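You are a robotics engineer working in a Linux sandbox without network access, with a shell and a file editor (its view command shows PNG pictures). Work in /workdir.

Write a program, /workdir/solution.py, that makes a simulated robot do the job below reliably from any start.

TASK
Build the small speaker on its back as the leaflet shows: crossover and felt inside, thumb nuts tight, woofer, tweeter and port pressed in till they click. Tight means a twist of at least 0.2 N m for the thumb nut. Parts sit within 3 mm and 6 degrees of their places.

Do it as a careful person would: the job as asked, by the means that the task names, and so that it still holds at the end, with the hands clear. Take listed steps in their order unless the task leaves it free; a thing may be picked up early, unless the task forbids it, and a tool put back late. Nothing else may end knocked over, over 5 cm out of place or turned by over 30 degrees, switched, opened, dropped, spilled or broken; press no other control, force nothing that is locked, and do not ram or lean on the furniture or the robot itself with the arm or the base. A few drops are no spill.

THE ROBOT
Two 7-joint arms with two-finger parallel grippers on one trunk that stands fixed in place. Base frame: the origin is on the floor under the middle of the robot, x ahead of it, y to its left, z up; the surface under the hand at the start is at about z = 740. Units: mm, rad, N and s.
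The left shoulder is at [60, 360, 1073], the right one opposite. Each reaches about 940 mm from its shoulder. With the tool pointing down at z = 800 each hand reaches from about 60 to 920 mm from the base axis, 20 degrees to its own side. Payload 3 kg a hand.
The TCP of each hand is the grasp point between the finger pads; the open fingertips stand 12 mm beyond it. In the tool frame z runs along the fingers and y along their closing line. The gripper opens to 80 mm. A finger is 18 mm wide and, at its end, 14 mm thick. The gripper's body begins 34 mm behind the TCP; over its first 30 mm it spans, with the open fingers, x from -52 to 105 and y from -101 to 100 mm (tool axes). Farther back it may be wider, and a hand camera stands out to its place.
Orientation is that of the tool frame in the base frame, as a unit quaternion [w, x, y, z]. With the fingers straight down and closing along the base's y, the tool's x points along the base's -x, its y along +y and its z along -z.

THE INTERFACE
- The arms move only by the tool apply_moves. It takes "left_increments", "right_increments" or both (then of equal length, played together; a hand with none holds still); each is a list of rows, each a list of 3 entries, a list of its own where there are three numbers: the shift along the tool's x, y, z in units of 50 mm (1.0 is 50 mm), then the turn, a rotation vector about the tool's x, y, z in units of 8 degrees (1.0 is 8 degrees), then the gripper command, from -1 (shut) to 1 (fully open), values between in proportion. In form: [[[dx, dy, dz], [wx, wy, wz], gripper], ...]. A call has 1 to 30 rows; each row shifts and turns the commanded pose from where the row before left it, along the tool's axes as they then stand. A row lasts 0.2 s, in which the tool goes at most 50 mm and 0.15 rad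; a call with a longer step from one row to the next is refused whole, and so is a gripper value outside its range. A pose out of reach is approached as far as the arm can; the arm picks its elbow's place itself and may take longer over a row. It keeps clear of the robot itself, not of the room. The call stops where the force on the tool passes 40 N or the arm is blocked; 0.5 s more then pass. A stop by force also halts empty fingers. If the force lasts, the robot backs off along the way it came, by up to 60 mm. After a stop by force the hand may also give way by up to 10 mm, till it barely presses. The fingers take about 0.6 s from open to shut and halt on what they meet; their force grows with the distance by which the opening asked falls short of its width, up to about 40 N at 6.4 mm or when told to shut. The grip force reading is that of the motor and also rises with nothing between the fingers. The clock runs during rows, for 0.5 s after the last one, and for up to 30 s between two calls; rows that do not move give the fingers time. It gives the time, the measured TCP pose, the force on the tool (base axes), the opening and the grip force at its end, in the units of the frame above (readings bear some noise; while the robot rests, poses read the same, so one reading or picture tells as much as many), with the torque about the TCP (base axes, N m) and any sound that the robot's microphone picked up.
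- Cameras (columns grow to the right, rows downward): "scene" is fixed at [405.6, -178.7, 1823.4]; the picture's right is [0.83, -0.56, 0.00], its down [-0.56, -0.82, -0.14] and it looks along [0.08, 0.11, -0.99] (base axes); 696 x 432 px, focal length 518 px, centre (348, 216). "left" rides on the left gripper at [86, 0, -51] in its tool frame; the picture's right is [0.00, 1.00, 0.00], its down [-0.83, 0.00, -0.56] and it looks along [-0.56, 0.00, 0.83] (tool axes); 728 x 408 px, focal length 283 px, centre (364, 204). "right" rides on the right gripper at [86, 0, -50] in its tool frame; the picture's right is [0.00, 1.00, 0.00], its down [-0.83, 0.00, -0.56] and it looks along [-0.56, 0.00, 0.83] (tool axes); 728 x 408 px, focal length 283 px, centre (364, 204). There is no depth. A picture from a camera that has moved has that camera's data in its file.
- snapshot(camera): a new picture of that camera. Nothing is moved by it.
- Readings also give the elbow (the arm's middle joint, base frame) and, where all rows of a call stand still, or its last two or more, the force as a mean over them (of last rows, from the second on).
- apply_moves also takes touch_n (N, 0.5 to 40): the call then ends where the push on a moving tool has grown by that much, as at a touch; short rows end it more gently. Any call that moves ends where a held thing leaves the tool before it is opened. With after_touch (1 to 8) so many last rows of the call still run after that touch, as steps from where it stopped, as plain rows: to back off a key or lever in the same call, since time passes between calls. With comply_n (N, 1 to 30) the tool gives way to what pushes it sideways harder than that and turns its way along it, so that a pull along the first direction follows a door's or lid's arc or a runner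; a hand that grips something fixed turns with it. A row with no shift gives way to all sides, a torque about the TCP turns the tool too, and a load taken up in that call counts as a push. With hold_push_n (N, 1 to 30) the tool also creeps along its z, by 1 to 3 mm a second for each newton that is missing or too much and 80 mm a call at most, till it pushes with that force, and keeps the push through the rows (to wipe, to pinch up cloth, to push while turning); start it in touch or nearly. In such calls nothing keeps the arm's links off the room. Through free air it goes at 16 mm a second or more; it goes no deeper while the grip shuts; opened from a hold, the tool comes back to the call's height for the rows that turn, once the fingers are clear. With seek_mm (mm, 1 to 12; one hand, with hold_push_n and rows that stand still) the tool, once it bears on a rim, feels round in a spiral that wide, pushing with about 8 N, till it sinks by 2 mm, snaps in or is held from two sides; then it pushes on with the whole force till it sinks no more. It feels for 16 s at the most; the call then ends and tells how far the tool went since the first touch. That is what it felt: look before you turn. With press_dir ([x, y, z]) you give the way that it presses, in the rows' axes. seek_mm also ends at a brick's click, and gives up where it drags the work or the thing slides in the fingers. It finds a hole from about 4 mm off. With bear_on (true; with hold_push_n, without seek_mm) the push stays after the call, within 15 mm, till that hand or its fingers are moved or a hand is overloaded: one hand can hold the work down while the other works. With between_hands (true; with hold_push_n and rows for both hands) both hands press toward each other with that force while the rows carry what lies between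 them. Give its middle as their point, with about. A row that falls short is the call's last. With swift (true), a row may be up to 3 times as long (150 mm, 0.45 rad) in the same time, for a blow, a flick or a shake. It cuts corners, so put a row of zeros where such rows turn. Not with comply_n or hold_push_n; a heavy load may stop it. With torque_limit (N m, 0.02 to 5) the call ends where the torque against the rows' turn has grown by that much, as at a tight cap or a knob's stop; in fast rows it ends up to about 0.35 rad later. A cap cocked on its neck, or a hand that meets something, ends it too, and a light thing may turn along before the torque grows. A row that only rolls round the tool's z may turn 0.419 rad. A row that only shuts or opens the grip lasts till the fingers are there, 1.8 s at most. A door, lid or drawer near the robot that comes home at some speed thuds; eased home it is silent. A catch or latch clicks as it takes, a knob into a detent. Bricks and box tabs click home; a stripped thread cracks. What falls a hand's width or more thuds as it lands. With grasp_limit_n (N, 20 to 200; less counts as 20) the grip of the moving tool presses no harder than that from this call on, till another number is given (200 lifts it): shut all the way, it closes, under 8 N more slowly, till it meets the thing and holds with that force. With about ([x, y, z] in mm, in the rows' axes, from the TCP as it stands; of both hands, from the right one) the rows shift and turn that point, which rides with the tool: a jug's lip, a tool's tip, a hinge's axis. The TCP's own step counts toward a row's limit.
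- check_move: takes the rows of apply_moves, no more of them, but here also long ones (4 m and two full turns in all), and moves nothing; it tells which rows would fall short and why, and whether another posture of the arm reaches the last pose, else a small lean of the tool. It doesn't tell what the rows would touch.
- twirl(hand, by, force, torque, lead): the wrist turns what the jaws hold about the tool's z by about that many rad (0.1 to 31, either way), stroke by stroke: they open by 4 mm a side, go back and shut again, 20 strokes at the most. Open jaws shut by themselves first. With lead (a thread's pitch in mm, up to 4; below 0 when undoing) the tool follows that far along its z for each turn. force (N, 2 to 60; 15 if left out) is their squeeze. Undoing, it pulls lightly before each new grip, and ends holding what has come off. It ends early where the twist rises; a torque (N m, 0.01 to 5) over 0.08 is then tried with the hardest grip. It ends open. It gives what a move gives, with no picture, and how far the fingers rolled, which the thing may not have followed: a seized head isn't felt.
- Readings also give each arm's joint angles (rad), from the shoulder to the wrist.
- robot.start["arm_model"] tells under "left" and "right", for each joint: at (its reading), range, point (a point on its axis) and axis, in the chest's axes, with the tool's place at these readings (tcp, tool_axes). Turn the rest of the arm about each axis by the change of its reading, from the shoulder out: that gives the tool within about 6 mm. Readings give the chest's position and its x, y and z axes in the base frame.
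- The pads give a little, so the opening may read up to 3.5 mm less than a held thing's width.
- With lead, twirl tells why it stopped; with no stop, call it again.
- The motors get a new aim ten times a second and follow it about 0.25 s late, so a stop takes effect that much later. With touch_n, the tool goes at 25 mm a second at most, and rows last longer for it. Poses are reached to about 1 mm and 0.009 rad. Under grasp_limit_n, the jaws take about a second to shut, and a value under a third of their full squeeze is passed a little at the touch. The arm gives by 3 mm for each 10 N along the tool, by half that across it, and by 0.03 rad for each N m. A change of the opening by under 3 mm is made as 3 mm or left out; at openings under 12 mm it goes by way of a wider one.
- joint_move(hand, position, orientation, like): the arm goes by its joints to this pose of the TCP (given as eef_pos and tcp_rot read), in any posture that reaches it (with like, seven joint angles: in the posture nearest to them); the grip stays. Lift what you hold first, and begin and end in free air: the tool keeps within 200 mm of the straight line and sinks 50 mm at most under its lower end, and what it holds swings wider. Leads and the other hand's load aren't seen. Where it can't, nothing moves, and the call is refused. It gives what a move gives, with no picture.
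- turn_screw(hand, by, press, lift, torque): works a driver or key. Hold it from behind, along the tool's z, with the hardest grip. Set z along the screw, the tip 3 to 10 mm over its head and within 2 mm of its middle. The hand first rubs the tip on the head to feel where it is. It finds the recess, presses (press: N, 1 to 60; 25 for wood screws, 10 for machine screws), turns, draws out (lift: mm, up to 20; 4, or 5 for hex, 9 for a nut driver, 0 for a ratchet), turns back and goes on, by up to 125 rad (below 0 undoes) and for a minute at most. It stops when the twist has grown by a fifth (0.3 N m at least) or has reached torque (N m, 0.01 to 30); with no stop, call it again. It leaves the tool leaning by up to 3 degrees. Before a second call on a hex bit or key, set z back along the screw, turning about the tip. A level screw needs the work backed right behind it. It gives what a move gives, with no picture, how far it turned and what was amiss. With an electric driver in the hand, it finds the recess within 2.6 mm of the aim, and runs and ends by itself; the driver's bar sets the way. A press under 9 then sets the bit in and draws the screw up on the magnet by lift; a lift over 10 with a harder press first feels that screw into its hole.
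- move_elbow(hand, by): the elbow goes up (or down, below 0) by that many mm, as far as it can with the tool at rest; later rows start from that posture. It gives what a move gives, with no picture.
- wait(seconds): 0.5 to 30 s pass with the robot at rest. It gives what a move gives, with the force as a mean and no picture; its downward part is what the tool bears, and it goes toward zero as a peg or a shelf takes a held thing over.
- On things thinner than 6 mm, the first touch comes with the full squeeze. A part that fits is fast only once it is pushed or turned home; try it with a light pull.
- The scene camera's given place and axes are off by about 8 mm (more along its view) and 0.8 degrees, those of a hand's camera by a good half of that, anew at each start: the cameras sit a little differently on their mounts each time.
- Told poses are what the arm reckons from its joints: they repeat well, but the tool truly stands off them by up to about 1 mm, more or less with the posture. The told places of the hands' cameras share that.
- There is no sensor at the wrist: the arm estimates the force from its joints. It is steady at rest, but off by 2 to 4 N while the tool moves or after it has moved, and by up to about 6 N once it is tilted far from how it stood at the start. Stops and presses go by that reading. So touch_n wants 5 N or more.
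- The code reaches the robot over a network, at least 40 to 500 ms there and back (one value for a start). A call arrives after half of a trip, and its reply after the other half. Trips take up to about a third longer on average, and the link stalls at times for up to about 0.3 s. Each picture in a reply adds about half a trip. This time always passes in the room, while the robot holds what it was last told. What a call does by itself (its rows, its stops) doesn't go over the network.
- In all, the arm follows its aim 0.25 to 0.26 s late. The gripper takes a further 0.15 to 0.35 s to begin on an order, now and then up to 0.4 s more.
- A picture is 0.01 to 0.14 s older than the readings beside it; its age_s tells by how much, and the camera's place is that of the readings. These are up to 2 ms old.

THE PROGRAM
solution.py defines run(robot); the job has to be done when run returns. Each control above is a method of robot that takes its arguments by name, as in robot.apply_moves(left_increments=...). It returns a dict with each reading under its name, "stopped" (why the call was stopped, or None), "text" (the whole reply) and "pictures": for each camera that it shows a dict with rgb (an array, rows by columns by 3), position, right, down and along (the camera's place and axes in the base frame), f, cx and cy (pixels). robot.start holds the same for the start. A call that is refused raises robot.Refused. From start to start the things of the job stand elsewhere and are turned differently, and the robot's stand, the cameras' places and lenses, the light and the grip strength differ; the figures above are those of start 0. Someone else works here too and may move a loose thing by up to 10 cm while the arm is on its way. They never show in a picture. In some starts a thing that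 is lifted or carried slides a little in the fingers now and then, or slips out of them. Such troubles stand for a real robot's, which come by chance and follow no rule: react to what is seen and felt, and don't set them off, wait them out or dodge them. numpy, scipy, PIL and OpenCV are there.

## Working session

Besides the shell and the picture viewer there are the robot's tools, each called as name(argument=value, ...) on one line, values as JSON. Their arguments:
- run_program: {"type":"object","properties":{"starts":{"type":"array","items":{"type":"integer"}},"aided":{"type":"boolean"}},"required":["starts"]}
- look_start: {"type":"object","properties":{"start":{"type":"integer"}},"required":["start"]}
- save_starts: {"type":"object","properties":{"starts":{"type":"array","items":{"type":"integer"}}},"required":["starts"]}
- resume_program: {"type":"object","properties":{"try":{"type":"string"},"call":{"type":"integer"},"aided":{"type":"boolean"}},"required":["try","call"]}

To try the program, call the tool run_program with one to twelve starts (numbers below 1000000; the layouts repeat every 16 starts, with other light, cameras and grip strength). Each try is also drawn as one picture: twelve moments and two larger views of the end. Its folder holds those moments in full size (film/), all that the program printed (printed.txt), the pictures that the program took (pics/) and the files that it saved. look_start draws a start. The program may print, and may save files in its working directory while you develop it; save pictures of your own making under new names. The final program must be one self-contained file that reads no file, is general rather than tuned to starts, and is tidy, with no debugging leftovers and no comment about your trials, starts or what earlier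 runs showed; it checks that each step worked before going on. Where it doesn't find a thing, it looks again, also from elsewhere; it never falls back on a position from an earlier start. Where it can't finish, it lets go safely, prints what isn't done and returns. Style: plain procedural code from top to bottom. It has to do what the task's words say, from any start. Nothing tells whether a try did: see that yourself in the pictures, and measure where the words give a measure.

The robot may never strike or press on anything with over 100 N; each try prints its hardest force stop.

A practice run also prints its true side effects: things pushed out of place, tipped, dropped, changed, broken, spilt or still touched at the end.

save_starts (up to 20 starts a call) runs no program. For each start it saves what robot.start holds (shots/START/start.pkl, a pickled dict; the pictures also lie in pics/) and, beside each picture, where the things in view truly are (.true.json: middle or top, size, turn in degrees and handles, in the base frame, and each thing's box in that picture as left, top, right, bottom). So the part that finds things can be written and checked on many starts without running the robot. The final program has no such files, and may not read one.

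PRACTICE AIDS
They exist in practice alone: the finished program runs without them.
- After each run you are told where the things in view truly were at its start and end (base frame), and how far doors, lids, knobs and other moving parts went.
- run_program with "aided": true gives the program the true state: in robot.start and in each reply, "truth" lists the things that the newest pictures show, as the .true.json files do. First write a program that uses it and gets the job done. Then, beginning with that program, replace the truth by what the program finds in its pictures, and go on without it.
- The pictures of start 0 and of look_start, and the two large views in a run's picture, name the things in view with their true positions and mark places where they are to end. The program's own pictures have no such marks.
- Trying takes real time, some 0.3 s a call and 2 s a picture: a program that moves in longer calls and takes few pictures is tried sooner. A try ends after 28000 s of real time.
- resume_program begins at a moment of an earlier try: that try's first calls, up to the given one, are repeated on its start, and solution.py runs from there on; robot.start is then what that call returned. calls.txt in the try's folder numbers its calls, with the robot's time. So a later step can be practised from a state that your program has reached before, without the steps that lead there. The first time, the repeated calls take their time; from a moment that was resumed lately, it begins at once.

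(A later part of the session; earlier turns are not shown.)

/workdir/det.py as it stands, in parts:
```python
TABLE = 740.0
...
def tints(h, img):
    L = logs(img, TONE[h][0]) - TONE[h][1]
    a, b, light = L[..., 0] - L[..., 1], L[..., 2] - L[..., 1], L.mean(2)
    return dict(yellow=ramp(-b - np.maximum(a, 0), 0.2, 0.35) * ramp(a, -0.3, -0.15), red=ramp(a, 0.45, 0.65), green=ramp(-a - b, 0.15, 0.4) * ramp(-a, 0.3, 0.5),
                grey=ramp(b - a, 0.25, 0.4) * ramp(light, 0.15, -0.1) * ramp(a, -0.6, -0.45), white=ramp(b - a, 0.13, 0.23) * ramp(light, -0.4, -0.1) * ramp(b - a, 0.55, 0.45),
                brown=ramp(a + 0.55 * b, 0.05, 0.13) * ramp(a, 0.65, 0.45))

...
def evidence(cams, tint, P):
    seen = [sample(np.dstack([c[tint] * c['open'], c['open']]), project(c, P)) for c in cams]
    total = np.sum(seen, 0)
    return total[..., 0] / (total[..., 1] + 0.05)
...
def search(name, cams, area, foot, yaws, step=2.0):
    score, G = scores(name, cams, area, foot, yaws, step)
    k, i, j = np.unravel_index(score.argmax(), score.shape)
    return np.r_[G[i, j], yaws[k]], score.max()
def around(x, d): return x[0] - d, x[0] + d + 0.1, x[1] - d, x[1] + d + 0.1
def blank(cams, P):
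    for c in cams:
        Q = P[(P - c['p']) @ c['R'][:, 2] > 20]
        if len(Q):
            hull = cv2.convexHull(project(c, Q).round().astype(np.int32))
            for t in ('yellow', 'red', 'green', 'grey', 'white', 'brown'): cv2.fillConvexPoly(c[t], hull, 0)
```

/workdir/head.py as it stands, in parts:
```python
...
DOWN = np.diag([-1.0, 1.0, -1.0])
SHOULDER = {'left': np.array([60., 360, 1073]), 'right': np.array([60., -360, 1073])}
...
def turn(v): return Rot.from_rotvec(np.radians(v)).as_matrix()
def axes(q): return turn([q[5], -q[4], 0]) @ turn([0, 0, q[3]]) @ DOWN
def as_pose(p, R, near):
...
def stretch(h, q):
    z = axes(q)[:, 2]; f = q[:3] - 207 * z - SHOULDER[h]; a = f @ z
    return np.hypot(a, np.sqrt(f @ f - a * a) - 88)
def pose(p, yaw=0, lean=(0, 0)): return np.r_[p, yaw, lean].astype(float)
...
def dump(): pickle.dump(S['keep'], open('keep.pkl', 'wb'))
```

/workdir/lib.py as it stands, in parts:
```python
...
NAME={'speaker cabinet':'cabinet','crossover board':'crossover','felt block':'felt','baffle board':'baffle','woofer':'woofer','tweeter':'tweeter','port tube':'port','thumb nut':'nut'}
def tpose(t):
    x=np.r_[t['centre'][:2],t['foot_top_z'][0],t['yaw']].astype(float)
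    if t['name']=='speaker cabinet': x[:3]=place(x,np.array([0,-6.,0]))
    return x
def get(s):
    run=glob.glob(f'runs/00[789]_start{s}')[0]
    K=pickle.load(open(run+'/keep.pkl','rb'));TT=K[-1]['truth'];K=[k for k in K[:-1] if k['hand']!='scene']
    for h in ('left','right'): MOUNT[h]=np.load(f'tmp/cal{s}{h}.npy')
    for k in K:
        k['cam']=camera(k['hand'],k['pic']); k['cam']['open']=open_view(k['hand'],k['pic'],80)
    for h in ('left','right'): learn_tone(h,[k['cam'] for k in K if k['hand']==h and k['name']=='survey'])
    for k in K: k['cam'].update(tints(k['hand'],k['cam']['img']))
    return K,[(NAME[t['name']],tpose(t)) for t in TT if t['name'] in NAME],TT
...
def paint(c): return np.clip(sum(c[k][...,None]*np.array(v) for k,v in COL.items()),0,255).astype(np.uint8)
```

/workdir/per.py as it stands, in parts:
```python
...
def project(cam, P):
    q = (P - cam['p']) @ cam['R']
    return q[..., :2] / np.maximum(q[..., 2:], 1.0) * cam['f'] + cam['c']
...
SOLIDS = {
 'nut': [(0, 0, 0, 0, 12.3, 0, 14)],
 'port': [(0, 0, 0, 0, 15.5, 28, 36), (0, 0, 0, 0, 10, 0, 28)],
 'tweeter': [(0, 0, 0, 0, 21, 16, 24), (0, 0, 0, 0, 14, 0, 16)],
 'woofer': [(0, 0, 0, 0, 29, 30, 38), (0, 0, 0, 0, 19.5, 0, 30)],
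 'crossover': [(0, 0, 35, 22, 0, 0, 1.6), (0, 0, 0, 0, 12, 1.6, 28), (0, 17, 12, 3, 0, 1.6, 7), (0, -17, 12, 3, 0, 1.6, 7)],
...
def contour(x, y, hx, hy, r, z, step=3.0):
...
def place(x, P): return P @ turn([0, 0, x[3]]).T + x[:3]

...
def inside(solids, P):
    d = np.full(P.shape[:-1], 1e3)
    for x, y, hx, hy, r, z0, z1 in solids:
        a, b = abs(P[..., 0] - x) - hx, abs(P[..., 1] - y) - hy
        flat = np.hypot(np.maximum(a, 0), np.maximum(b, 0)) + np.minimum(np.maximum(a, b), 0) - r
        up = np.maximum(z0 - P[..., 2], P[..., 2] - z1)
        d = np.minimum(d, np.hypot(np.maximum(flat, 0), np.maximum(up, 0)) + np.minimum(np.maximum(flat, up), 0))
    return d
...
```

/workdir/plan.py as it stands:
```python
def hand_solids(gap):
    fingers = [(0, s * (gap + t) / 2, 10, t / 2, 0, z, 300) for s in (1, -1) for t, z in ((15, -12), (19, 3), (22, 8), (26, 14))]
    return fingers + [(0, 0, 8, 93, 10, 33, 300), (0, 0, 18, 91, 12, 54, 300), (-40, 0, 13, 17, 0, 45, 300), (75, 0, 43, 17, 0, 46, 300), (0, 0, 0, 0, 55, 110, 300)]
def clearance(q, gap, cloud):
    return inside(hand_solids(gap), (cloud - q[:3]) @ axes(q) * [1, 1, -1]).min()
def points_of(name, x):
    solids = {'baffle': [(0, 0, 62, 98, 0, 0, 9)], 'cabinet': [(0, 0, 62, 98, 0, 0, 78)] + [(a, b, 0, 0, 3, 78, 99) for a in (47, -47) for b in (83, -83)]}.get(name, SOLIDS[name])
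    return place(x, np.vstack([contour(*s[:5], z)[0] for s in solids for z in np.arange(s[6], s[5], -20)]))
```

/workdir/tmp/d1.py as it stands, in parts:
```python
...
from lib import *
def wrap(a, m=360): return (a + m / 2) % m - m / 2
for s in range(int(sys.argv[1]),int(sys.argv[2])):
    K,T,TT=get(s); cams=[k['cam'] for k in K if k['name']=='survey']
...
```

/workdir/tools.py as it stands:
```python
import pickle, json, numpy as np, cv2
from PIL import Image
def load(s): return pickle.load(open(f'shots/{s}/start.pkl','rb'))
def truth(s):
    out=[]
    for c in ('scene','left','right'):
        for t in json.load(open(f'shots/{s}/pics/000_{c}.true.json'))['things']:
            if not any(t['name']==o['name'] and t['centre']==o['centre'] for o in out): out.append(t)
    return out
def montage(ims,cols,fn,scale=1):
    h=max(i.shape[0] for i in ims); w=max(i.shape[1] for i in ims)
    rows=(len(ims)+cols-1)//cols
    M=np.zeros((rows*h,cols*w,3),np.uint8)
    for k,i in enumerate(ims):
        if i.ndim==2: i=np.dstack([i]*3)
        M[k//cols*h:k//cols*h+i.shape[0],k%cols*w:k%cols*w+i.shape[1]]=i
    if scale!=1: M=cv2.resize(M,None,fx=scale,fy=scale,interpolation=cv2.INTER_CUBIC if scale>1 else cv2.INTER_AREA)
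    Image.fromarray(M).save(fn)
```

```bash
cd /workdir && python - <<'E'
s=open('det.py').read()
s=s[:s.index('def blank')]
s=s.replace("c[tint] * c['open'], c['open']","c[tint] * c['free'], c['free']")
s+='''def hide(cams, P):
    for c in cams:
        Q = P[(P - c['p']) @ c['R'][:, 2] > 20]
        if len(Q): cv2.fillConvexPoly(c['free'], cv2.convexHull(project(c, Q).round().astype(np.int32)), 0)
'''
open('det.py','w').write(s)
s=open('plan.py').read()
s=s[:s.index('def points_of')]+'''BULK = {'baffle': [(0, 0, 62, 98, 0, 0, 9)],
        'cabinet': [(0, 0, 62, 98, 0, 0, 78), (0, 100, 25, 10, 0, 20, 55)] + [(a, b, 0, 0, 3, 78, 99) for a in (47, -47) for b in (83, -83)],
        'rack': [(0, 0, 95, 125, 0, 0, 24), (0, 33, 80, 80, 0, 24, 76), (0, 33, 22, 84, 0, 76, 120)],
        'leaflet': [(0, 96.5, 210, 96.5 - z * 0.577, 0, z - 1, z) for z in range(0, 166, 8)] + [(0, 153, 210, 1, 0, 264, 265)]}
BULK['leaflet'] = [(0, 123 + z * 0.113, 210, 123 - z * 0.464, 0, z - 1, z) for z in range(0, 265, 11)]
def points_of(name, x):
    return place(x, np.vstack([contour(*s[:5], z)[0] for s in BULK.get(name) or SOLIDS[name] for z in np.linspace(s[6], s[5], 1 + int((s[6] - s[5]) / 8))]))
'''
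open('plan.py','w').write(s)
s=open('lib.py').read()
s=s.replace("k['cam'].update(tints(k['hand'],k['cam']['img']))","k['cam'].update(tints(k['hand'],k['cam']['img']),free=k['cam']['open'].copy())")
s+='def wrap(a, m=360): return (a + m / 2) % m - m / 2\n'
open('lib.py','w').write(s)
E
cat > tmp/d2.py <<'E'
import sys,time; sys.path.insert(0,'.')
from lib import *
AREA=(330,960,-540,260)
for s in range(int(sys.argv[1]),int(sys.argv[2])):
    K,T,TT=get(s); cams=[k['cam'] for k in K if k['name']=='survey']
    t=time.time(); out=[]
    for name,area in (('leaflet',(700,1050,-330,130)),('leaflet',(700,1050,300,620)),('rack',(500,900,100,450))):
        x,sc=search(name,cams,area,TABLE,np.arange(-98,-81,2.),4); hide(cams,points_of(name,x))
    for name,n,yaws,step in (('cabinet',1,np.arange(-180,180,6.),4),('baffle',1,np.arange(-180,180,6.),4),('woofer',1,[0],2),('crossover',1,np.arange(0,180,10.),3),('felt',1,np.arange(0,180,10.),3),('port',1,[0],2),('tweeter',1,[0],2),('nut',4,[0],2)):
        for i in range(n+1):
            x,sc=search(name,cams,AREA,762 if name=='baffle' else TABLE,yaws,step)
            if i==n: out[-1]+=f'/{sc:.2f}'; break
            d=min(((x-t_) for n_,t_ in T if n_==name),key=lambda d:np.hypot(*d[:2]))
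            e=f'{name[:3]} {np.hypot(*d[:2]):.0f}'+(f',{wrap(d[3],360 if name in("cabinet","baffle") else 180):.0f}' if len(yaws)>1 else '')
            out.append(e+f' {sc:.2f}')
            hide(cams,points_of(name,x))
    print(s,'|'.join(out),round(time.time()-t,1),flush=True)
E
python tmp/d2.py 16 24 > tmp/o1.txt & python tmp/d2.py 24 32 > tmp/o2.txt; wait; cat tmp/o1.txt tmp/o2.txt
```

```text
16 cab 1,-1 0.56/0.23|baf 3,0 0.97/0.09|woo 1 0.92/0.21|cro 1,-5 0.81/0.14|fel 0,5 0.66/0.09|por 2 0.64/0.00|twe 3 0.78/0.12|nut 1 0.90|nut 1 0.88|nut 1 0.86|nut 0 0.85/0.09 8.1
17 cab 1,1 0.54/0.23|baf 3,-3 0.92/0.07|woo 1 0.89/0.22|cro 1,1 0.86/0.01|fel 2,3 0.60/0.12|por 1 0.81/0.01|twe 0 0.82/0.19|nut 1 0.87|nut 1 0.86|nut 1 0.81|nut 2 0.74/0.07 8.6
18 cab 1,3 0.52/0.23|baf 3,-1 1.05/0.07|woo 4 0.94/0.24|cro 2,1 0.84/0.02|fel 2,-2 0.65/0.07|por 4 0.84/0.06|twe 4 0.78/0.10|nut 1 0.92|nut 1 0.90|nut 2 0.87|nut 2 0.85/0.09 8.2
19 cab 2,-2 0.41/0.24|baf 0,1 0.88/0.09|woo 0 0.89/0.24|cro 1,-2 0.74/0.03|fel 1,-2 0.61/0.10|por 1 0.79/0.03|twe 1 0.74/0.09|nut 1 0.86|nut 1 0.80|nut 0 0.78|nut 0 0.73/0.11 8.0
20 cab 3,1 0.52/0.23|baf 4,1 0.98/0.09|woo 2 1.00/0.23|cro 3,0 0.83/0.04|fel 2,2 0.64/0.08|por 2 0.84/0.01|twe 1 0.84/0.13|nut 1 0.93|nut 2 0.92|nut 3 0.89|nut 4 0.86/0.04 7.6
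21 cab 2,0 0.54/0.23|baf 4,1 1.01/0.06|woo 3 0.92/0.25|cro 3,-1 0.83/0.18|fel 1,-4 0.67/0.08|por 1 0.87/0.01|twe 2 0.73/0.12|nut 1 0.94|nut 1 0.91|nut 1 0.90|nut 2 0.87/0.05 6.8
22 cab 3,-2 0.40/0.24|baf 3,-2 0.94/0.08|woo 2 0.81/0.23|cro 2,1 0.86/0.08|fel 3,-3 0.59/0.11|por 4 0.78/0.06|twe 2 0.81/0.13|nut 1 0.88|nut 2 0.86|nut 3 0.80|nut 3 0.74/0.15 7.2
23 cab 4,-2 0.48/0.23|baf 2,-1 1.01/0.11|woo 2 0.88/0.22|cro 1,0 0.83/0.14|fel 2,-2 0.50/0.08|por 0 0.80/0.02|twe 2 0.84/0.11|nut 1 0.89|nut 3 0.81|nut 1 0.80|nut 2 0.79/0.11 6.8
24 cab 1,3 0.51/0.23|baf 4,1 0.95/0.10|woo 2 0.97/0.23|cro 1,-5 0.79/0.03|fel 3,-5 0.59/0.08|por 2 0.81/0.01|twe 2 0.86/0.14|nut 2 0.90|nut 3 0.88|nut 1 0.85|nut 0 0.82/0.07 8.4
25 cab 2,-2 0.54/0.24|baf 4,0 1.01/0.07|woo 2 0.88/0.25|cro 2,0 0.87/0.02|fel 2,-6 0.64/0.06|por 2 0.82/0.01|twe 4 0.76/0.08|nut 2 0.92|nut 1 0.91|nut 1 0.90|nut 2 0.88/0.06 8.5
26 cab 2,2 0.55/0.23|baf 4,1 0.99/0.11|woo 1 0.95/0.25|cro 3,5 0.80/0.03|fel 1,-1 0.66/0.09|por 1 0.87/0.01|twe 1 0.81/0.16|nut 1 0.91|nut 1 0.90|nut 2 0.90|nut 1 0.88/0.08 8.4
27 cab 2,3 0.50/0.23|baf 4,-3 0.97/0.09|woo 1 0.91/0.23|cro 3,4 0.84/0.03|fel 1,-4 0.62/0.10|por 1 0.89/0.04|twe 1 0.80/0.23|nut 1 0.90|nut 2 0.87|nut 1 0.86|nut 1 0.85/0.07 7.8
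28 cab 1,0 0.54/0.23|baf 6,1 0.97/0.07|woo 2 0.91/0.20|cro 0,-1 0.80/0.00|fel 1,4 0.62/0.07|por 0 0.85/0.00|twe 5 0.72/0.17|nut 2 0.90|nut 2 0.89|nut 2 0.85|nut 2 0.83/0.13 7.9
29 cab 1,1 0.52/0.24|baf 4,1 0.98/0.08|woo 1 1.00/0.20|cro 2,-1 0.86/0.03|fel 2,1 0.69/0.06|por 0 0.87/0.00|twe 1 0.78/0.14|nut 1 0.92|nut 1 0.92|nut 1 0.90|nut 1 0.90/0.07 7.3
30 cab 2,0 0.54/0.23|baf 4,2 0.96/0.10|woo 2 0.92/0.21|cro 1,-5 0.82/0.04|fel 1,1 0.61/0.06|por 0 0.83/0.01|twe 1 0.84/0.16|nut 0 0.93|nut 1 0.92|nut 1 0.91|nut 1 0.88/0.13 7.5
31 cab 2,2 0.49/0.24|baf 4,3 0.97/0.07|woo 3 0.96/0.25|cro 2,4 0.86/0.03|fel 3,1 0.60/0.08|por 3 0.80/0.03|twe 1 0.86/0.10|nut 2 0.88|nut 3 0.87|nut 2 0.85|nut 2 0.79/0.03 6.9
```

```bash
cd /workdir && cat > tmp/d3.py <<'E'
import sys,time; sys.path.insert(0,'.')
from lib import *
ims=[]
for s in (19,22,16):
    K,T,TT=get(s); cams=[k['cam'] for k in K if k['name']=='survey']
    ims+= [cams[4]['rgb'],paint(cams[4])]
montage(ims,2,'tmp/a.png',1)
E
python tmp/d3.py
```

```text
(no output)
```

View /workdir/tmp/a.png

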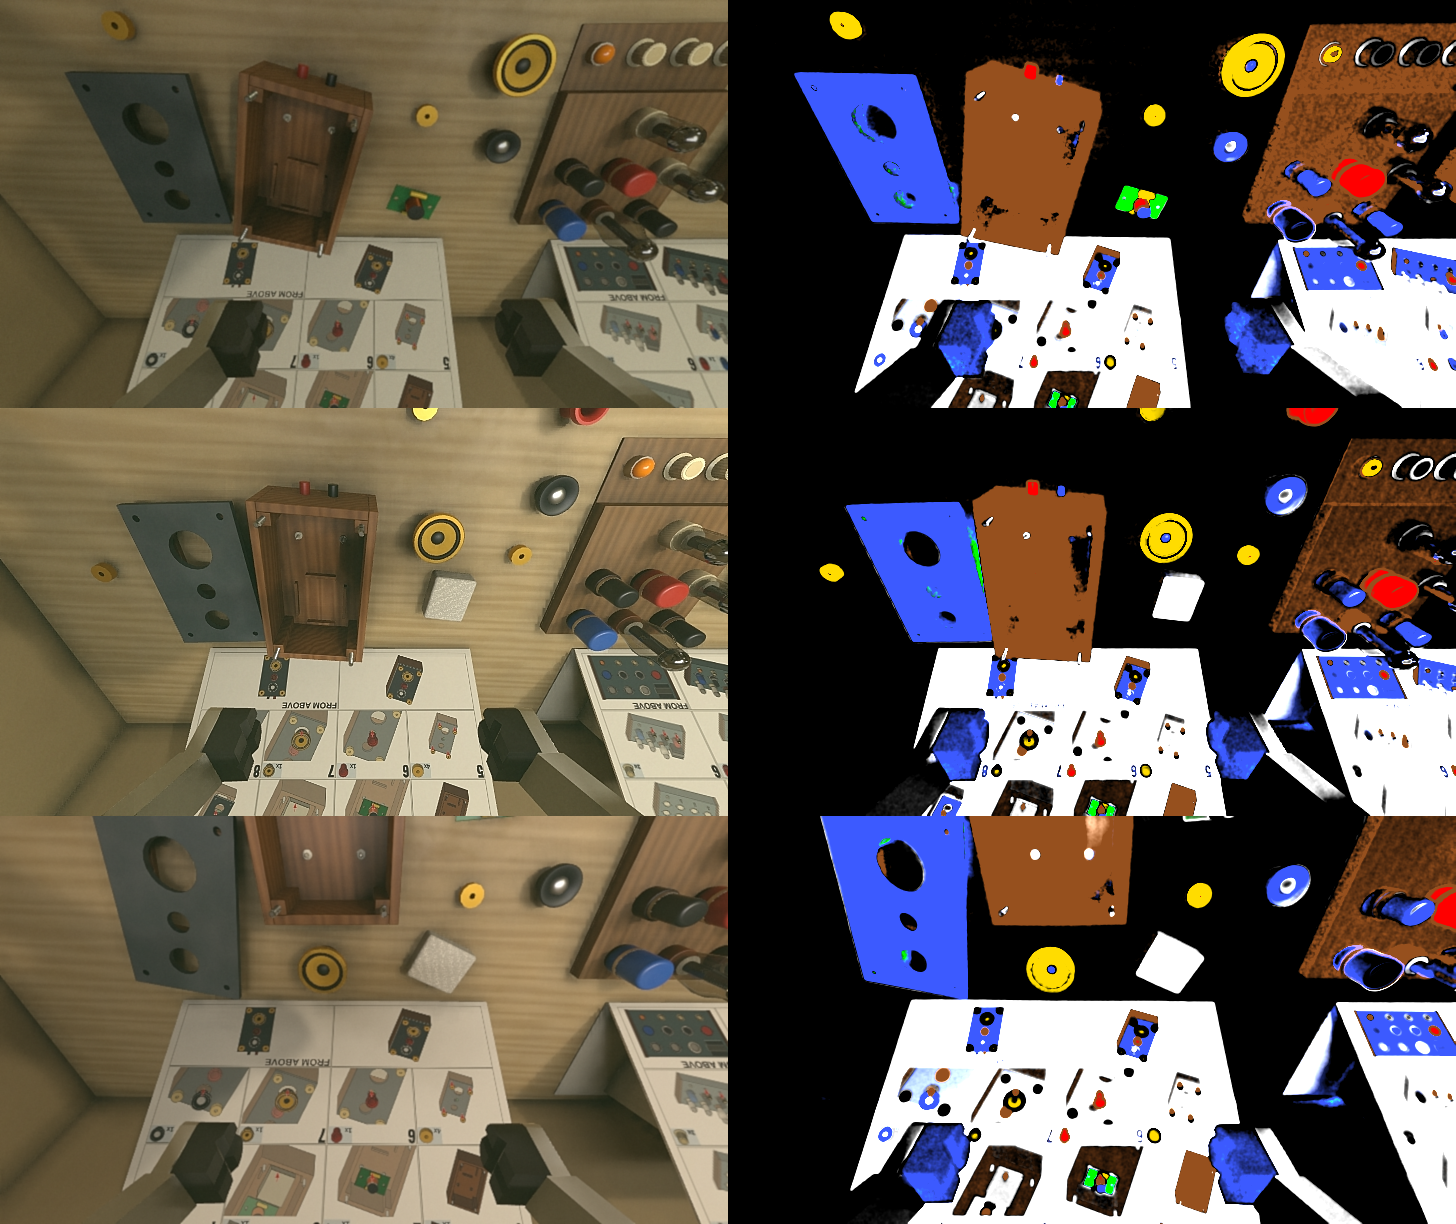

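```bash
cd /workdir && cat >> plan.py <<'E'
# TCP over the foot for fitting, height of the gripped waist, opening, width, ways round (None: any)
GRIPS = {'crossover': (30, 21, 45, 23.4, (0, 90, 180, 270)), 'felt': (28, 15, 75, 55.0, (0 + 90, 270)), 'nut': (14, 11, 45, 23.3, None),
         'port': (42, 32, 50, 29.1, None), 'woofer': (44, 34, 78, 56.4, None), 'tweeter': (30, 20, 62, 40.5, None)}
def leaning(p, yaw, lean):
    a = np.radians(yaw)
    return pose(p, yaw, (lean * np.cos(a), lean * np.sin(a)))
def in_reach(h, q, limit=705):
    bearing = np.degrees(np.arctan2(*(q[:2] - SHOULDER[h][:2])[::-1]))
    lo, hi = (bearing - 200, bearing + 110) if h == 'left' else (bearing - 112, min(115, 100 + (q[1] + 300) * 0.5))
    return lo <= q[3] <= hi and stretch(h, q) <= limit
E
cat > tmp/p1.py <<'E'
import sys,time; sys.path.insert(0,'.')
from lib import *
D={}
for s in range(16,32):
    TT=pickle.load(open(glob.glob(f'runs/00[789]_start{s}')[0]+'/keep.pkl','rb'))[-1]['truth']
    T=[(NAME[t['name']],tpose(t)) for t in TT if t['name'] in NAME]
    L=[t for t in TT if t['name']=='leaflet'][0]; lamp=[t for t in TT if t['name']=='lamp lens'][0]['centre']
    T+=[('leaflet',np.r_[place(np.r_[L['centre'][:2],740,L['yaw']],np.array([0,-96.5,0])),L['yaw']]),('leaflet',np.array([lamp[0]+266,lamp[1]+259,740,-90.])),('rack',np.array([lamp[0]+98,lamp[1]+71,740,-90.]))]
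    D[s-16]=T
pickle.dump(D,open('tmp/layouts.pkl','wb'))
E
python tmp/p1.py
cat > tmp/p2.py <<'E'
import sys,time; sys.path.insert(0,'.')
from lib import *
D=pickle.load(open('tmp/layouts.pkl','rb'))
def room(q,gap,cloud): return min(clearance(q+[0,0,dz,0,0,0],gap,cloud) for dz in (0,40,80))
for L,T in D.items():
    t=time.time(); out=[]
    for name,x in T:
        if name not in GRIPS: continue
        cloud=np.vstack([points_of(n,y) for n,y in T if y is not x]); cloud=cloud[np.linalg.norm(cloud[:,:2]-x[:2],axis=1)<260]
        height,waist,gap,width,ways=GRIPS[name]
        yaws=np.arange(-260,120,5.) if ways is None else [x[3]+w+k for w in ways for k in (-720,-360,0,360)]
        c=[(min(room(q,gap,cloud),12)-abs(y)/100,y) for y in yaws for q in [pose(x[:3]+[0,0,height],y)] if in_reach('right',q)]
        if c and max(c)[0]>4: continue
        best=[]
        yaws=np.arange(-260,120,5.) if name!='felt' else [x[3]+w+d for w in range(-450,360,90) for d in(0,)]
        for h in ('left','right'):
            for lean in (0,8,15,22,-10,-20,-30,-37,-45):
                for y in yaws:
                    q=leaning(x[:3]+[0,0,waist],y,lean); q[:3]-=3.5*axes(q)[:,2]; q[2]=max(q[2],x[2]+15)
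                    if in_reach(h,q): best.append((min(room(q,gap,cloud),12)-abs(y)/100-abs(lean)/8,h,y,lean,room(q,gap,cloud),stretch(h,q)))
        b=max(best) if best else None
        out.append(f'{name}({x[0]:.0f},{x[1]:.0f}) '+(f'up{max(c)[0]:.0f} ' if c else '')+(f'{b[1][0]} yaw{b[2]:.0f} lean{b[3]} room{b[4]:.0f} s{b[5]:.0f}' if b else 'NONE'))
    print(L,' | '.join(out),round(time.time()-t,1),flush=True)
E
python tmp/p2.py
```

```text
0 crossover(608,63) up-3 r yaw-55 lean0 room14 s613 | felt(777,33) l yaw-25 lean8 room-9 s683 | tweeter(688,144) l yaw65 lean0 room17 s585 23.6
1 felt(848,-83) r yaw-3 lean22 room-18 s697 | tweeter(744,56) l yaw55 lean0 room15 s668 | nut(881,53) NONE | nut(577,-182) up-6 r yaw0 lean22 room13 s420 19.2
2 felt(764,30) l yaw12 lean0 room5 s698 | tweeter(725,124) l yaw45 lean0 room12 s626 | nut(663,9) up-11 l yaw-95 lean22 room11 s596 25.6
3 crossover(867,5) NONE | tweeter(773,104) l yaw65 lean0 room14 s677 7.7
4 crossover(795,-139) up-17 r yaw20 lean0 room1 s687 | felt(718,125) l yaw-72 lean-20 room12 s667 | nut(542,-202) up1 r yaw90 lean22 room13 s421 | nut(787,12) l yaw0 lean8 room10 s703 17.2
5 felt(710,98) l yaw-6 lean0 room23 s622 | tweeter(810,97) l yaw-5 lean8 room13 s689 | nut(780,-2) l yaw-55 lean22 room-3 s672 9.6
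6 felt(834,54) l yaw-187 lean-20 room5 s696 | tweeter(700,151) l yaw35 lean0 room12 s594 | nut(774,138) l yaw55 lean0 room11 s669 16.4
7 felt(918,185) l yaw-198 lean-45 room-20 s704 | woofer(725,80) l yaw-60 lean0 room16 s640 11.3
8 felt(783,0) l yaw-65 lean15 room3 s692 | port(772,95) l yaw60 lean0 room15 s678 | nut(544,-174) up-2 r yaw-5 lean15 room12 s408 | nut(587,-258) up-2 r yaw30 lean22 room12 s411 27.3
9 felt(562,50) up-4 l yaw-114 lean0 room22 s513 | woofer(769,56) l yaw0 lean0 room20 s689 | tweeter(823,164) l yaw-10 lean8 room12 s681 | nut(779,-119) up-15 r yaw-30 lean-10 room-7 s703 | nut(764,-208) up2 r yaw105 lean0 room3 s642 25.6
10 felt(698,158) l yaw-79 lean-20 room15 s629 | tweeter(761,78) l yaw0 lean0 room19 s675 | nut(761,1) r yaw10 lean8 room7 s685 | nut(532,-206) up-8 r yaw90 lean22 room10 s411 32.4
11 felt(770,89) l yaw-6 lean0 room19 s681 | nut(693,137) l yaw90 lean-10 room12 s584 15.0
12 felt(568,28) up-11 l yaw-84 lean0 room22 s530 | tweeter(913,115) NONE | port(772,22) r yaw25 lean8 room14 s699 9.7
13 felt(763,45) l yaw-101 lean-10 room6 s700 | tweeter(871,176) l yaw-5 lean22 room4 s688 | nut(807,-71) r yaw-10 lean22 room-8 s669 6.3
14 crossover(655,-67) up-3 r yaw-65 lean0 room14 s584 | felt(757,-62) up4 r yaw-71 lean8 room12 s681 17.9
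15 felt(825,-5) r yaw9 lean22 room-18 s703 | tweeter(741,-10) up4 l yaw-120 lean0 room6 s695 | port(781,99) l yaw60 lean0 room13 s685 19.7
```

```bash
cd /workdir && python - <<'E'
s=open('head.py').read()
s=s.replace("def axes(q): return turn([q[5], -q[4], 0]) @ turn([0, 0, q[3]]) @ DOWN","def axes(q): return turn(q[..., [5, 4, 3]] * [1, -1, 0]) @ turn(q[..., 3:4] * [0, 0, 1]) @ DOWN")
s=s.replace("""    z = axes(q)[:, 2]; f = q[:3] - 207 * z - SHOULDER[h]; a = f @ z
    return np.hypot(a, np.sqrt(f @ f - a * a) - 88)""","""    z = axes(q)[..., 2]; f = q[..., :3] - 207 * z - SHOULDER[h]; a = (f * z).sum(-1)
    return np.hypot(a, np.sqrt((f * f).sum(-1) - a * a) - 88)""")
open('head.py','w').write(s)
E
cp plan.py tmp/plan_old.py
cat > plan.py <<'E'
BULK = {'baffle': [(0, 0, 62, 98, 0, 0, 9)],
        'cabinet': [(0, 0, 62, 98, 0, 0, 78), (0, 100, 25, 10, 0, 20, 55)] + [(a, b, 0, 0, 4, 78, 99) for a in (47, -47) for b in (83, -83)],
        'rack': [(0, 0, 95, 125, 0, 0, 24), (0, 33, 80, 80, 0, 24, 76), (0, 33, 22, 84, 0, 76, 120)],
        'leaflet': [(0, 123 + z * 0.113, 210, 123 - z * 0.464, 0, z, z + 3) for z in range(0, 263, 6)]}
def rim(x, y, hx, hy, r, z):
    a = np.radians(np.arange(7.5, 360, 15))
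    return np.c_[x + np.sign(np.cos(a)) * hx + r * np.cos(a), y + np.sign(np.sin(a)) * hy + r * np.sin(a), np.full(24, z)]
def points_of(name, x):
    return place(x, np.vstack([rim(*s[:5], z) for s in BULK.get(name) or SOLIDS[name] for z in s[5:]]))
def cell(P): return np.clip((P[..., :2] - [0, -900]) / 2, 0, [649, 849]).round().astype(np.int32)
def relief(things):
    H = np.full((850, 650), TABLE, np.float32)
    tops = [place(t['x'], rim(*s[:5], s[6])) for t in things for s in BULK.get(t['name']) or SOLIDS[t['name']]]
    for P in sorted(tops, key=lambda P: P[0, 2]): cv2.fillPoly(H, [cell(P)], P[0, 2])
    return H
def hand_points(gap):
    fingers = [contour(0, s * (gap + t) / 2, 9, t / 2, 0, -up, 5)[0] for s in (1, -1) for t, up in ((15, -12), (17, -4), (21, 8), (26, 18))]
    body = [(0, 0, 16, 100, 0, 28), (0, 0, 17, 101, 0, 40), (0, 0, 25, 101, 0, 52), (0, 0, 28, 100, 0, 75), (-40, 0, 13, 17, 0, 40), (-40, 0, 13, 17, 0, 65), (64, 0, 37, 17, 0, 40), (73, 0, 45, 17, 0, 62), (73, 0, 45, 17, 0, 85)]
    body += [(0, 0, 0, 0, 52, up) for up in (105, 150, 200)]
    return np.vstack(fingers + [contour(*s[:5], -s[5], 10)[0] for s in body])
def room(H, Q, gap):
    P = Q[:, None, :3] + hand_points(gap) @ axes(Q).transpose(0, 2, 1)
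    at = cell(P) @ [1, H.shape[1]]
    margin = np.full(len(Q), -12.0); left = np.arange(len(Q))
    for m in (-8, -4, 0, 4, 8, 12):
        grown = (cv2.dilate if m > 0 else cv2.erode)(H, cv2.getStructuringElement(cv2.MORPH_ELLIPSE, (abs(m) + 1,) * 2))
        left = left[(P[left, :, 2] > grown.ravel()[at[left]]).all(1)]
        margin[left] = m
    return margin
# TCP over the foot for fitting, height of the gripped waist, opening, width, ways round (None: any)
GRIPS = {'crossover': (30, 22, 45, 23.4, 90), 'felt': (28, 15, 75, 55.0, 180), 'nut': (14, 11, 45, 23.3, None),
         'port': (42, 32, 50, 29.1, None), 'woofer': (44, 34, 78, 56.4, None), 'tweeter': (30, 20, 62, 40.5, None)}
def bearing(h, p): return np.degrees(np.arctan2(p[..., 1] - SHOULDER[h][1], p[..., 0] - SHOULDER[h][0]))
def strain(h, Q):
    roll = Q[..., 3] - bearing(h, Q)
    ok = (roll > -203) & (roll < 112) if h == 'left' else (roll > -112) & (Q[..., 3] < np.minimum(115, 250 + Q[..., 1] / 2))
    s = stretch(h, Q)
    return np.where(ok & (s < 716), np.maximum(s - 698, 0) / 3 + abs(roll) / 100, 99)
def upright_grasps(t):
    height, _, _, _, every = GRIPS[t['name']]
    yaws = np.arange(-120, 120, 5.0) if every is None else t['x'][3] + 90 + np.arange(-720, 720, every)
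    return np.array([pose(t['x'][:3] + [0, 0, height], y) for y in yaws])
def any_grasps(t):
    felt = t['name'] == 'felt'
    yaws = t['x'][3] + (np.arange(-450, 450, 90)[:, None] + [-18, -9, 0, 9, 18]).ravel() if felt else np.arange(-240, 120, 6.0)
    yaw, lean, shift = [a.ravel() for a in np.meshgrid(yaws, [0, 8, 15, 21, 26, -10, -20, -30, -38, -45], [-16, 0, 16] if felt else [0])]
    ahead = np.c_[np.cos(np.radians(yaw)), np.sin(np.radians(yaw))]
    Q = np.c_[t['x'][:2] + ahead * shift[:, None], np.full(len(yaw), t['x'][2] + GRIPS[t['name']][1]), yaw, ahead * lean[:, None]]
    Q[:, :3] -= 4.5 * axes(Q)[:, :, 2]
    Q[:, 2] = np.maximum(Q[:, 2], t['x'][2] + 2.5 + 12 * np.cos(np.radians(lean)) + 9 * abs(np.sin(np.radians(lean))))
    return Q, abs(lean) / 8 + abs(shift) / 16 + felt * abs(wrap(yaw - t['x'][3], 90)) / 9
def best_grasp(t, things, upright):
    H = relief([o for o in things if o is not t])
    Q, fuss = (upright_grasps(t), 0) if upright else any_grasps(t)
    best = (-99, -99, None, None)
    for h in ('right',) if upright else SHOULDER:
        cost = strain(h, Q) + fuss; ok = cost < 99
        if ok.any():
            margin = room(H, Q[ok], 80 if t['name'] == 'felt' and not upright else GRIPS[t['name']][2]); worth = np.minimum(2 * margin, 4 + margin * 0.6) - cost[ok]; i = worth.argmax()
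            best = max(best, (worth[i], margin[i], h, Q[ok][i]), key=lambda b: b[0])
    return best
E
cat > tmp/p2.py <<'E'
import sys,time; sys.path.insert(0,'.')
from lib import *
D=pickle.load(open('tmp/layouts.pkl','rb'))
for L,T in D.items():
    t0=time.time(); out=[]
    W=[dict(name=n,x=x.copy()) for n,x in T]
    cab=[t for t in W if t['name']=='cabinet'][0]; cab['x'][0]-=float(sys.argv[1])
    for t in W:
        if t['name'] not in GRIPS: continue
        u=best_grasp(t,W,True)
        if u[0]>3: continue
        w,m,h,q=best_grasp(t,W,False); x=t['x']
        if w>4 and len(sys.argv)>2: continue
        out.append(f"{t['name'][:3]}({x[0]:.0f},{x[1]:.0f}) u{u[0]:.0f} "+(f'{h[0]} w{w:.0f} m{m:.0f} y{q[3]:.0f} l{q[4]*np.cos(np.radians(q[3]))+q[5]*np.sin(np.radians(q[3])):.0f} s{stretch(h,q):.0f}' if h else 'NONE'))
    print(L,' | '.join(out),round(time.time()-t0,1),flush=True)
E
python tmp/p2.py 0; python tmp/p2.py 90 1
```

```text
0 cro(608,63) u-24 l w11 m12 y-48 l0 s544 | fel(777,33) u-99 l w8 m12 y-16 l8 s698 | twe(688,144) u-99 l w10 m12 y60 l0 s585 1.2
1 fel(848,-83) u-99 r w2 m4 y15 l21 s694 | twe(744,56) u-99 l w11 m12 y42 l0 s668 | nut(881,53) u-99 l w-33 m-12 y-198 l-45 s704 | nut(577,-182) u-17 r w8 m12 y12 l26 s411 0.4
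2 fel(764,30) u-99 l w9 m12 y12 l8 s690 | twe(725,124) u-99 l w11 m12 y42 l0 s626 | nut(663,9) u-24 l w7 m12 y-84 l26 s580 0.5
3 cro(867,5) u-99 l w1 m12 y-216 l-45 s707 | twe(773,104) u-99 l w10 m12 y54 l0 s677 0.5
4 cro(795,-139) u-24 r w-8 m-4 y18 l0 s687 | fel(718,125) u-99 l w10 m12 y-72 l0 s630 | nut(542,-202) u-0 r w5 m4 y36 l8 s411 | nut(787,12) u-99 l w6 m8 y0 l8 s703 0.6
5 twe(810,97) u-99 l w10 m12 y-18 l8 s688 | nut(780,-2) u-99 l w-16 m-4 y-228 l-45 s640 0.5
6 fel(834,54) u-99 l w7 m12 y-16 l15 s690 | twe(700,151) u-99 l w11 m12 y-66 l0 s594 | nut(774,138) u-99 l w10 m12 y54 l0 s669 0.6
7 fel(918,185) u-99 l w-32 m-12 y-198 l-38 s692 0.4
8 fel(783,0) u-99 l w9 m12 y-65 l8 s695 | por(772,95) u-99 l w11 m12 y-54 l0 s678 | nut(544,-174) u-8 r w8 m12 y30 l21 s393 | nut(587,-258) u-8 r w8 m12 y30 l26 s405 0.8
9 fel(562,50) u-0 l w10 m12 y-114 l0 s513 | woo(769,56) u-99 l w11 m12 y-6 l0 s689 | twe(823,164) u-99 l w10 m12 y-12 l8 s681 | nut(779,-119) u-24 r w-24 m-12 y18 l0 s679 | nut(764,-208) u-9 r w-2 m0 y102 l-10 s643 0.8
10 fel(698,158) u-99 l w8 m12 y92 l8 s601 | twe(761,78) u-99 l w11 m12 y-24 l0 s675 | nut(532,-206) u-16 r w5 m8 y66 l26 s384 0.4
11 fel(770,89) u-99 l w11 m12 y-6 l0 s680 | nut(693,137) u-99 l w8 m8 y90 l0 s594 0.5
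12 fel(568,28) u-24 l w11 m12 y-84 l0 s530 | twe(913,115) u-99 l w-36 m-12 y-192 l-45 s712 | por(772,22) u-99 r w10 m12 y30 l8 s699 0.6
13 fel(763,45) u-99 l w5 m8 y-119 l0 s689 | twe(871,176) u-99 l w2 m4 y-192 l-20 s692 | nut(807,-71) u-99 r w-25 m-12 y24 l8 s696 0.4
14 cro(655,-67) u-24 l w11 m12 y-60 l0 s652 0.4
15 fel(825,-5) u-99 l w-23 m-8 y-63 l26 s698 | twe(741,-10) u-1 l w7 m8 y-126 l8 s699 | por(781,99) u-99 l w11 m12 y-54 l0 s685 0.6
0  1.2
1 nut(881,53) u-99 l w-33 m-12 y-198 l-45 s704 | nut(577,-182) u-24 r w-24 m-12 y18 l0 s472 | nut(536,-281) u-24 r w-22 m-8 y-102 l-38 s394 0.9
2 nut(459,-103) u-24 l w-24 m-12 y-48 l0 s535 0.9
3 cro(867,5) u-99 l w1 m12 y-198 l-45 s706 0.3
4 nut(459,-37) u-24 l w-23 m-8 y-222 l-38 s418 0.7
5 nut(509,-177) u-24 r w-24 m-12 y24 l0 s412 0.7
6  0.7
7 fel(918,185) u-99 l w-32 m-12 y-198 l-38 s692 | twe(519,-6) u-24 r w-24 m-12 y36 l0 s502 0.7
8 nut(544,-174) u-24 l w-24 m-12 y-48 l0 s642 0.7
9 cro(473,-139) u-24 r w-24 m-12 y30 l0 s393 0.7
10 nut(471,-20) u-24 r w-4 m0 y90 l-30 s535 | nut(532,-206) u-24 r w3 m4 y72 l26 s389 0.8
11 por(484,-97) u-24 l w-24 m-12 y-48 l0 s543 0.8
12 twe(913,115) u-99 l w-36 m-12 y-192 l-45 s712 | nut(496,-158) u-24 r w-24 m-12 y24 l0 s408 0.7
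13 twe(871,176) u-99 l w2 m4 y-192 l-20 s692 | nut(472,-75) u-24 r w-24 m-12 y36 l0 s427 0.8
14 nut(503,-285) u-24 r w-6 m0 y-90 l-38 s386 0.7
15 nut(550,-102) u-24 l w-24 m-12 y-42 l0 s596 0.8
```

```bash
cd /workdir && cat > tmp/d4.py <<'E'
import sys,time; sys.path.insert(0,'.')
from lib import *
ims=[]
for s in (17,23,28):
    K,T,TT=get(s); cams=[k['cam'] for k in K if k['name']=='survey']
    ims+= [cams[1]['rgb'][::-1,::-1],K[-1]['cam']['rgb'][::-1,::-1] if 0 else cams[4]['rgb'][::-1,::-1]]
    print([(t['name'],t['centre'],t['size'][0],t['foot_top_z'][1]) for t in TT if 'valve' in t['name'] or 'module' in t['name']])
montage(ims,2,'tmp/a.png',1)
E
python tmp/d4.py
```

```text
[('short glass valve', [741.0, 205.0, 788.0], 32.0, 829.0), ('metal valve', [803.0, 145.0, 779.0], 32.0, 812.0), ('transformer module', [803.0, 205.0, 775.0], 35.0, 804.0), ('tall glass valve', [865.0, 205.0, 802.0], 43.0, 858.0), ('transformer module', [865.0, 145.0, 780.0], 35.0, 814.0)]
[('short glass valve', [641.0, 305.0, 788.0], 32.0, 829.0), ('transformer module', [765.0, 245.0, 780.0], 35.0, 814.0), ('metal valve', [703.0, 245.0, 779.0], 32.0, 812.0), ('tall glass valve', [765.0, 305.0, 802.0], 43.0, 858.0), ('transformer module', [703.0, 305.0, 775.0], 35.0, 804.0), ('metal valve', [765.0, 365.0, 779.0], 32.0, 812.0)]
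[('short glass valve', [641.0, 255.0, 788.0], 32.0, 829.0), ('transformer module', [765.0, 195.0, 780.0], 35.0, 814.0), ('metal valve', [703.0, 195.0, 779.0], 32.0, 812.0), ('tall glass valve', [765.0, 255.0, 802.0], 43.0, 858.0), ('transformer module', [703.0, 255.0, 775.0], 35.0, 804.0), ('valve rack', [670.0, 255.0, 750.0], 190.0, 760.0)]
```

View /workdir/tmp/a.png

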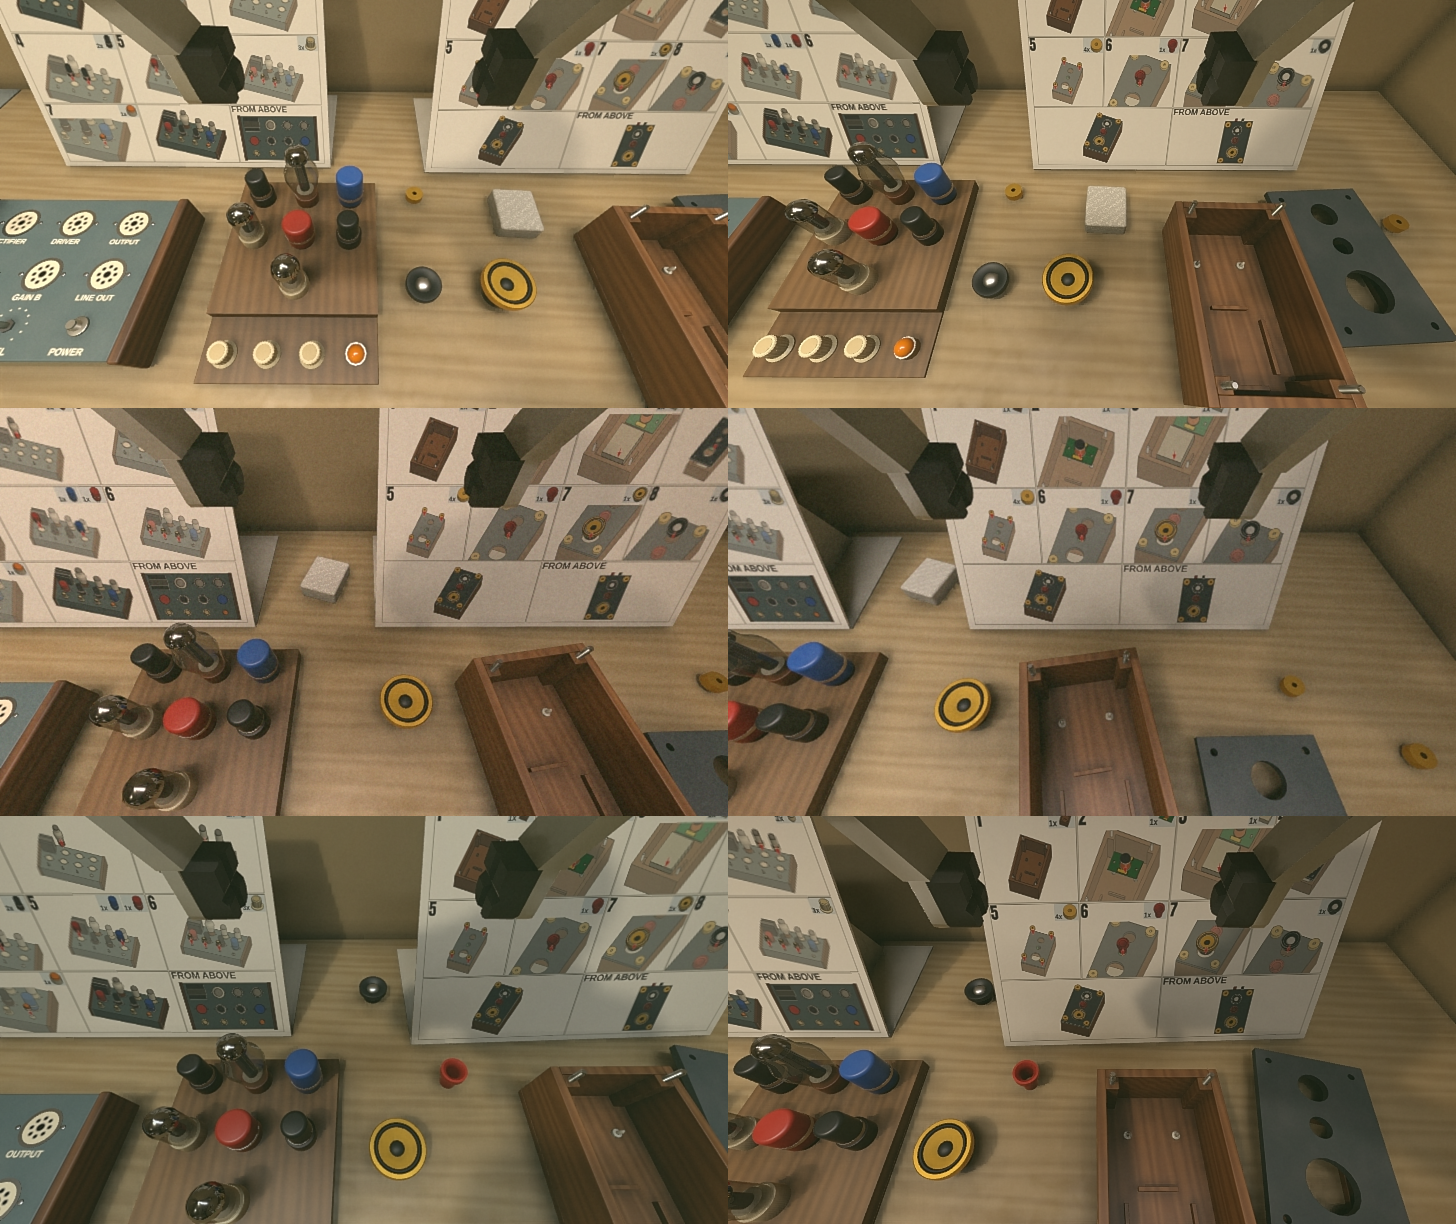

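```bash
cd /workdir && cat > tmp/p3.py <<'E'
import sys,time; sys.path.insert(0,'.')
from lib import *
from scipy.optimize import differential_evolution
D=pickle.load(open('tmp/layouts.pkl','rb'))
BULK['rack']=[(0,0,95,125,0,0,20),(60,95,0,0,17.5,20,74),(60,33,0,0,16,20,72),(0,95,0,0,21.5,20,118),(0,-29,0,0,16,20,89),(0,33,0,0,17.5,20,64)]
BULK['leaflet'] = [(0, 123 + z * 0.113, 210, 123 - z * 0.464, 0, z-2, z) for z in range(0, 263, 2)]
def hp(gap):
    fingers = [contour(0, s * (gap + t) / 2, 9, t / 2, 0, -up, 5)[0] for s in (1, -1) for t, up in ((15, -12), (17, -4), (21, 8), (26, 18))]
    body = [(0, 0, 15, 98, 0, 35), (0, 0, 18, 100, 0, 45), (0, 0, 20, 100, 0, 55), (0, 0, 24, 100, 0, 75),(0, 0, 26, 100, 0, 95), (-40, 0, 13, 17, 0, 45), (-40, 0, 13, 17, 0, 65), (64, 0, 37, 17, 0, 46), (73, 0, 45, 17, 0, 65), (73, 0, 45, 17, 0, 85)]
    body += [(0, 0, 0, 0, 45, up) for up in (110, 130,150,175, 200)]
    return np.vstack(fingers + [contour(*s[:5], -s[5], 8)[0] for s in body])
def dist(P,W):
    d=[]
    for t in W:
        L=(P-t['x'][:3])@turn([0,0,t['x'][3]])
        if t['name']=='leaflet': d.append(np.maximum(abs(L[:,0])-210,(L[:,2]*0.577-L[:,1])*0.866).min())
        else: d.append(inside(BULK.get(t['name']) or SOLIDS[t['name']],L).min())
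    return min(d)
for L,name,near in ((1,'nut',881),(7,'felt',918),(12,'tweeter',913),(13,'tweeter',871)):
    W=[dict(name=n,x=x.copy()) for n,x in D[L]]
    t=[t for t in W if t['name']==name and abs(t['x'][0]-near)<3][0]
    O=[o for o in W if o is not t and (o['name'] in('leaflet','rack') or np.linalg.norm(o['x'][:2]-t['x'][:2])<0)]
    HP=hp(80)
    for side in (0,1):
      for roll in (0,12):
        def mk(v):
            yaw,lean,lat,sh,ro=v; a=np.radians(yaw); d=np.array([np.cos(a),np.sin(a)]); n=np.array([-d[1],d[0]])
            q=np.r_[t['x'][:2]+n*lat+d*sh,t['x'][2]+GRIPS[name][1],yaw,d*lean+n*ro]; q[:3]-=7*axes(q)[:,2]
            P=q[:3]+HP@axes(q).T; dz=max(0,742-P[:,2].min()); q[2]+=dz; P[:,2]+=dz
            return q,P,dz
        def f(v):
            q,P,dz=mk(v); return -min(dist(P,O),15)+2*max(0,stretch('left',q)-716)+max(0,dz-6)*2+(max(0,abs(wrap(v[0]-t['x'][3],90))-22) if name=='felt' else 0)
        lat={'nut':22,'felt':8,'tweeter':15}[name]*side+.01
        r=differential_evolution(f,[(-250,-150),(-65,-10),(-lat,lat),(0,22 if name=='felt' else .01),(-roll-.01,roll+.01)],seed=1,maxiter=25,popsize=12,polish=False)
        q,P,dz=mk(r.x); print(L,name,'lat',side,'roll',roll,r.x.round(),'clear %.1f stretch %.0f dz %.0f'%(dist(P,O),stretch('left',q),dz),q.round(),flush=True)
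E
python tmp/p3.py
```

```text
1 nut lat 0 roll 0 [-157.  -56.    0.    0.   -0.] clear -0.8 stretch 716 dz 5 [ 876.   51.  760. -157.   51.   21.]
1 nut lat 0 roll 12 [-231.  -28.   -0.    0.  -10.] clear 15.0 stretch 716 dz 9 [ 878.   55.  766. -231.   25.  -15.]
1 nut lat 1 roll 0 [-168.  -56.   20.    0.    0.] clear 8.0 stretch 715 dz 6 [ 879.   33.  761. -168.   55.   11.]
1 nut lat 1 roll 12 [-243.  -27.   18.    0.   -7.] clear 15.5 stretch 714 dz 6 [ 863.   48.  763. -243.   19.  -21.]
7 felt lat 0 roll 0 [-180.  -59.   -0.   22.    0.] clear 1.8 stretch 681 dz 6 [ 890.  185.  765. -180.   59.   -0.]
7 felt lat 0 roll 12 [-177.  -59.    0.   22.    3.] clear 1.1 stretch 681 dz 6 [ 890.  184.  764. -177.   59.   -0.]
7 felt lat 1 roll 0 [-182.  -59.    7.   22.   -0.] clear 3.8 stretch 682 dz 6 [ 890.  179.  765. -182.   59.   -2.]
7 felt lat 1 roll 12 [-187.  -58.    8.   22.   -5.] clear 3.3 stretch 681 dz 5 [ 890.  180.  764. -187.   58.   -2.]
12 tweeter lat 0 roll 0 [-209.  -42.   -0.    0.    0.] clear -4.2 stretch 713 dz 0 [ 909.  117.  765. -209.   36.  -20.]
12 tweeter lat 0 roll 12 [-220.  -47.    0.    0.  -12.] clear -0.4 stretch 709 dz 2 [ 908.  117.  766. -220.   44.  -21.]
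12 tweeter lat 1 roll 0 [-209.  -42.    1.    0.   -0.] clear -3.9 stretch 713 dz 0 [ 909.  117.  765. -209.   37.  -20.]
12 tweeter lat 1 roll 12 [-220.  -46.   -1.    0.  -12.] clear -0.7 stretch 710 dz 1 [ 909.  118.  766. -220.   43.  -20.]
13 tweeter lat 0 roll 0 [-190.  -45.   -0.    0.   -0.] clear 6.8 stretch 657 dz 0 [ 866.  177.  765. -190.   44.   -8.]
13 tweeter lat 0 roll 12 [-208.  -35.    0.    0.  -12.] clear 9.5 stretch 662 dz 1 [ 867.  177.  767. -208.   36.   -6.]
13 tweeter lat 1 roll 0 [-180.  -34.  -12.    0.   -0.] clear 12.0 stretch 665 dz 0 [ 867.  188.  766. -180.   34.   -0.]
13 tweeter lat 1 roll 12 [-191.  -39.  -14.    0.  -12.] clear 12.6 stretch 661 dz 2 [ 869.  190.  767. -191.   41.    4.]
```

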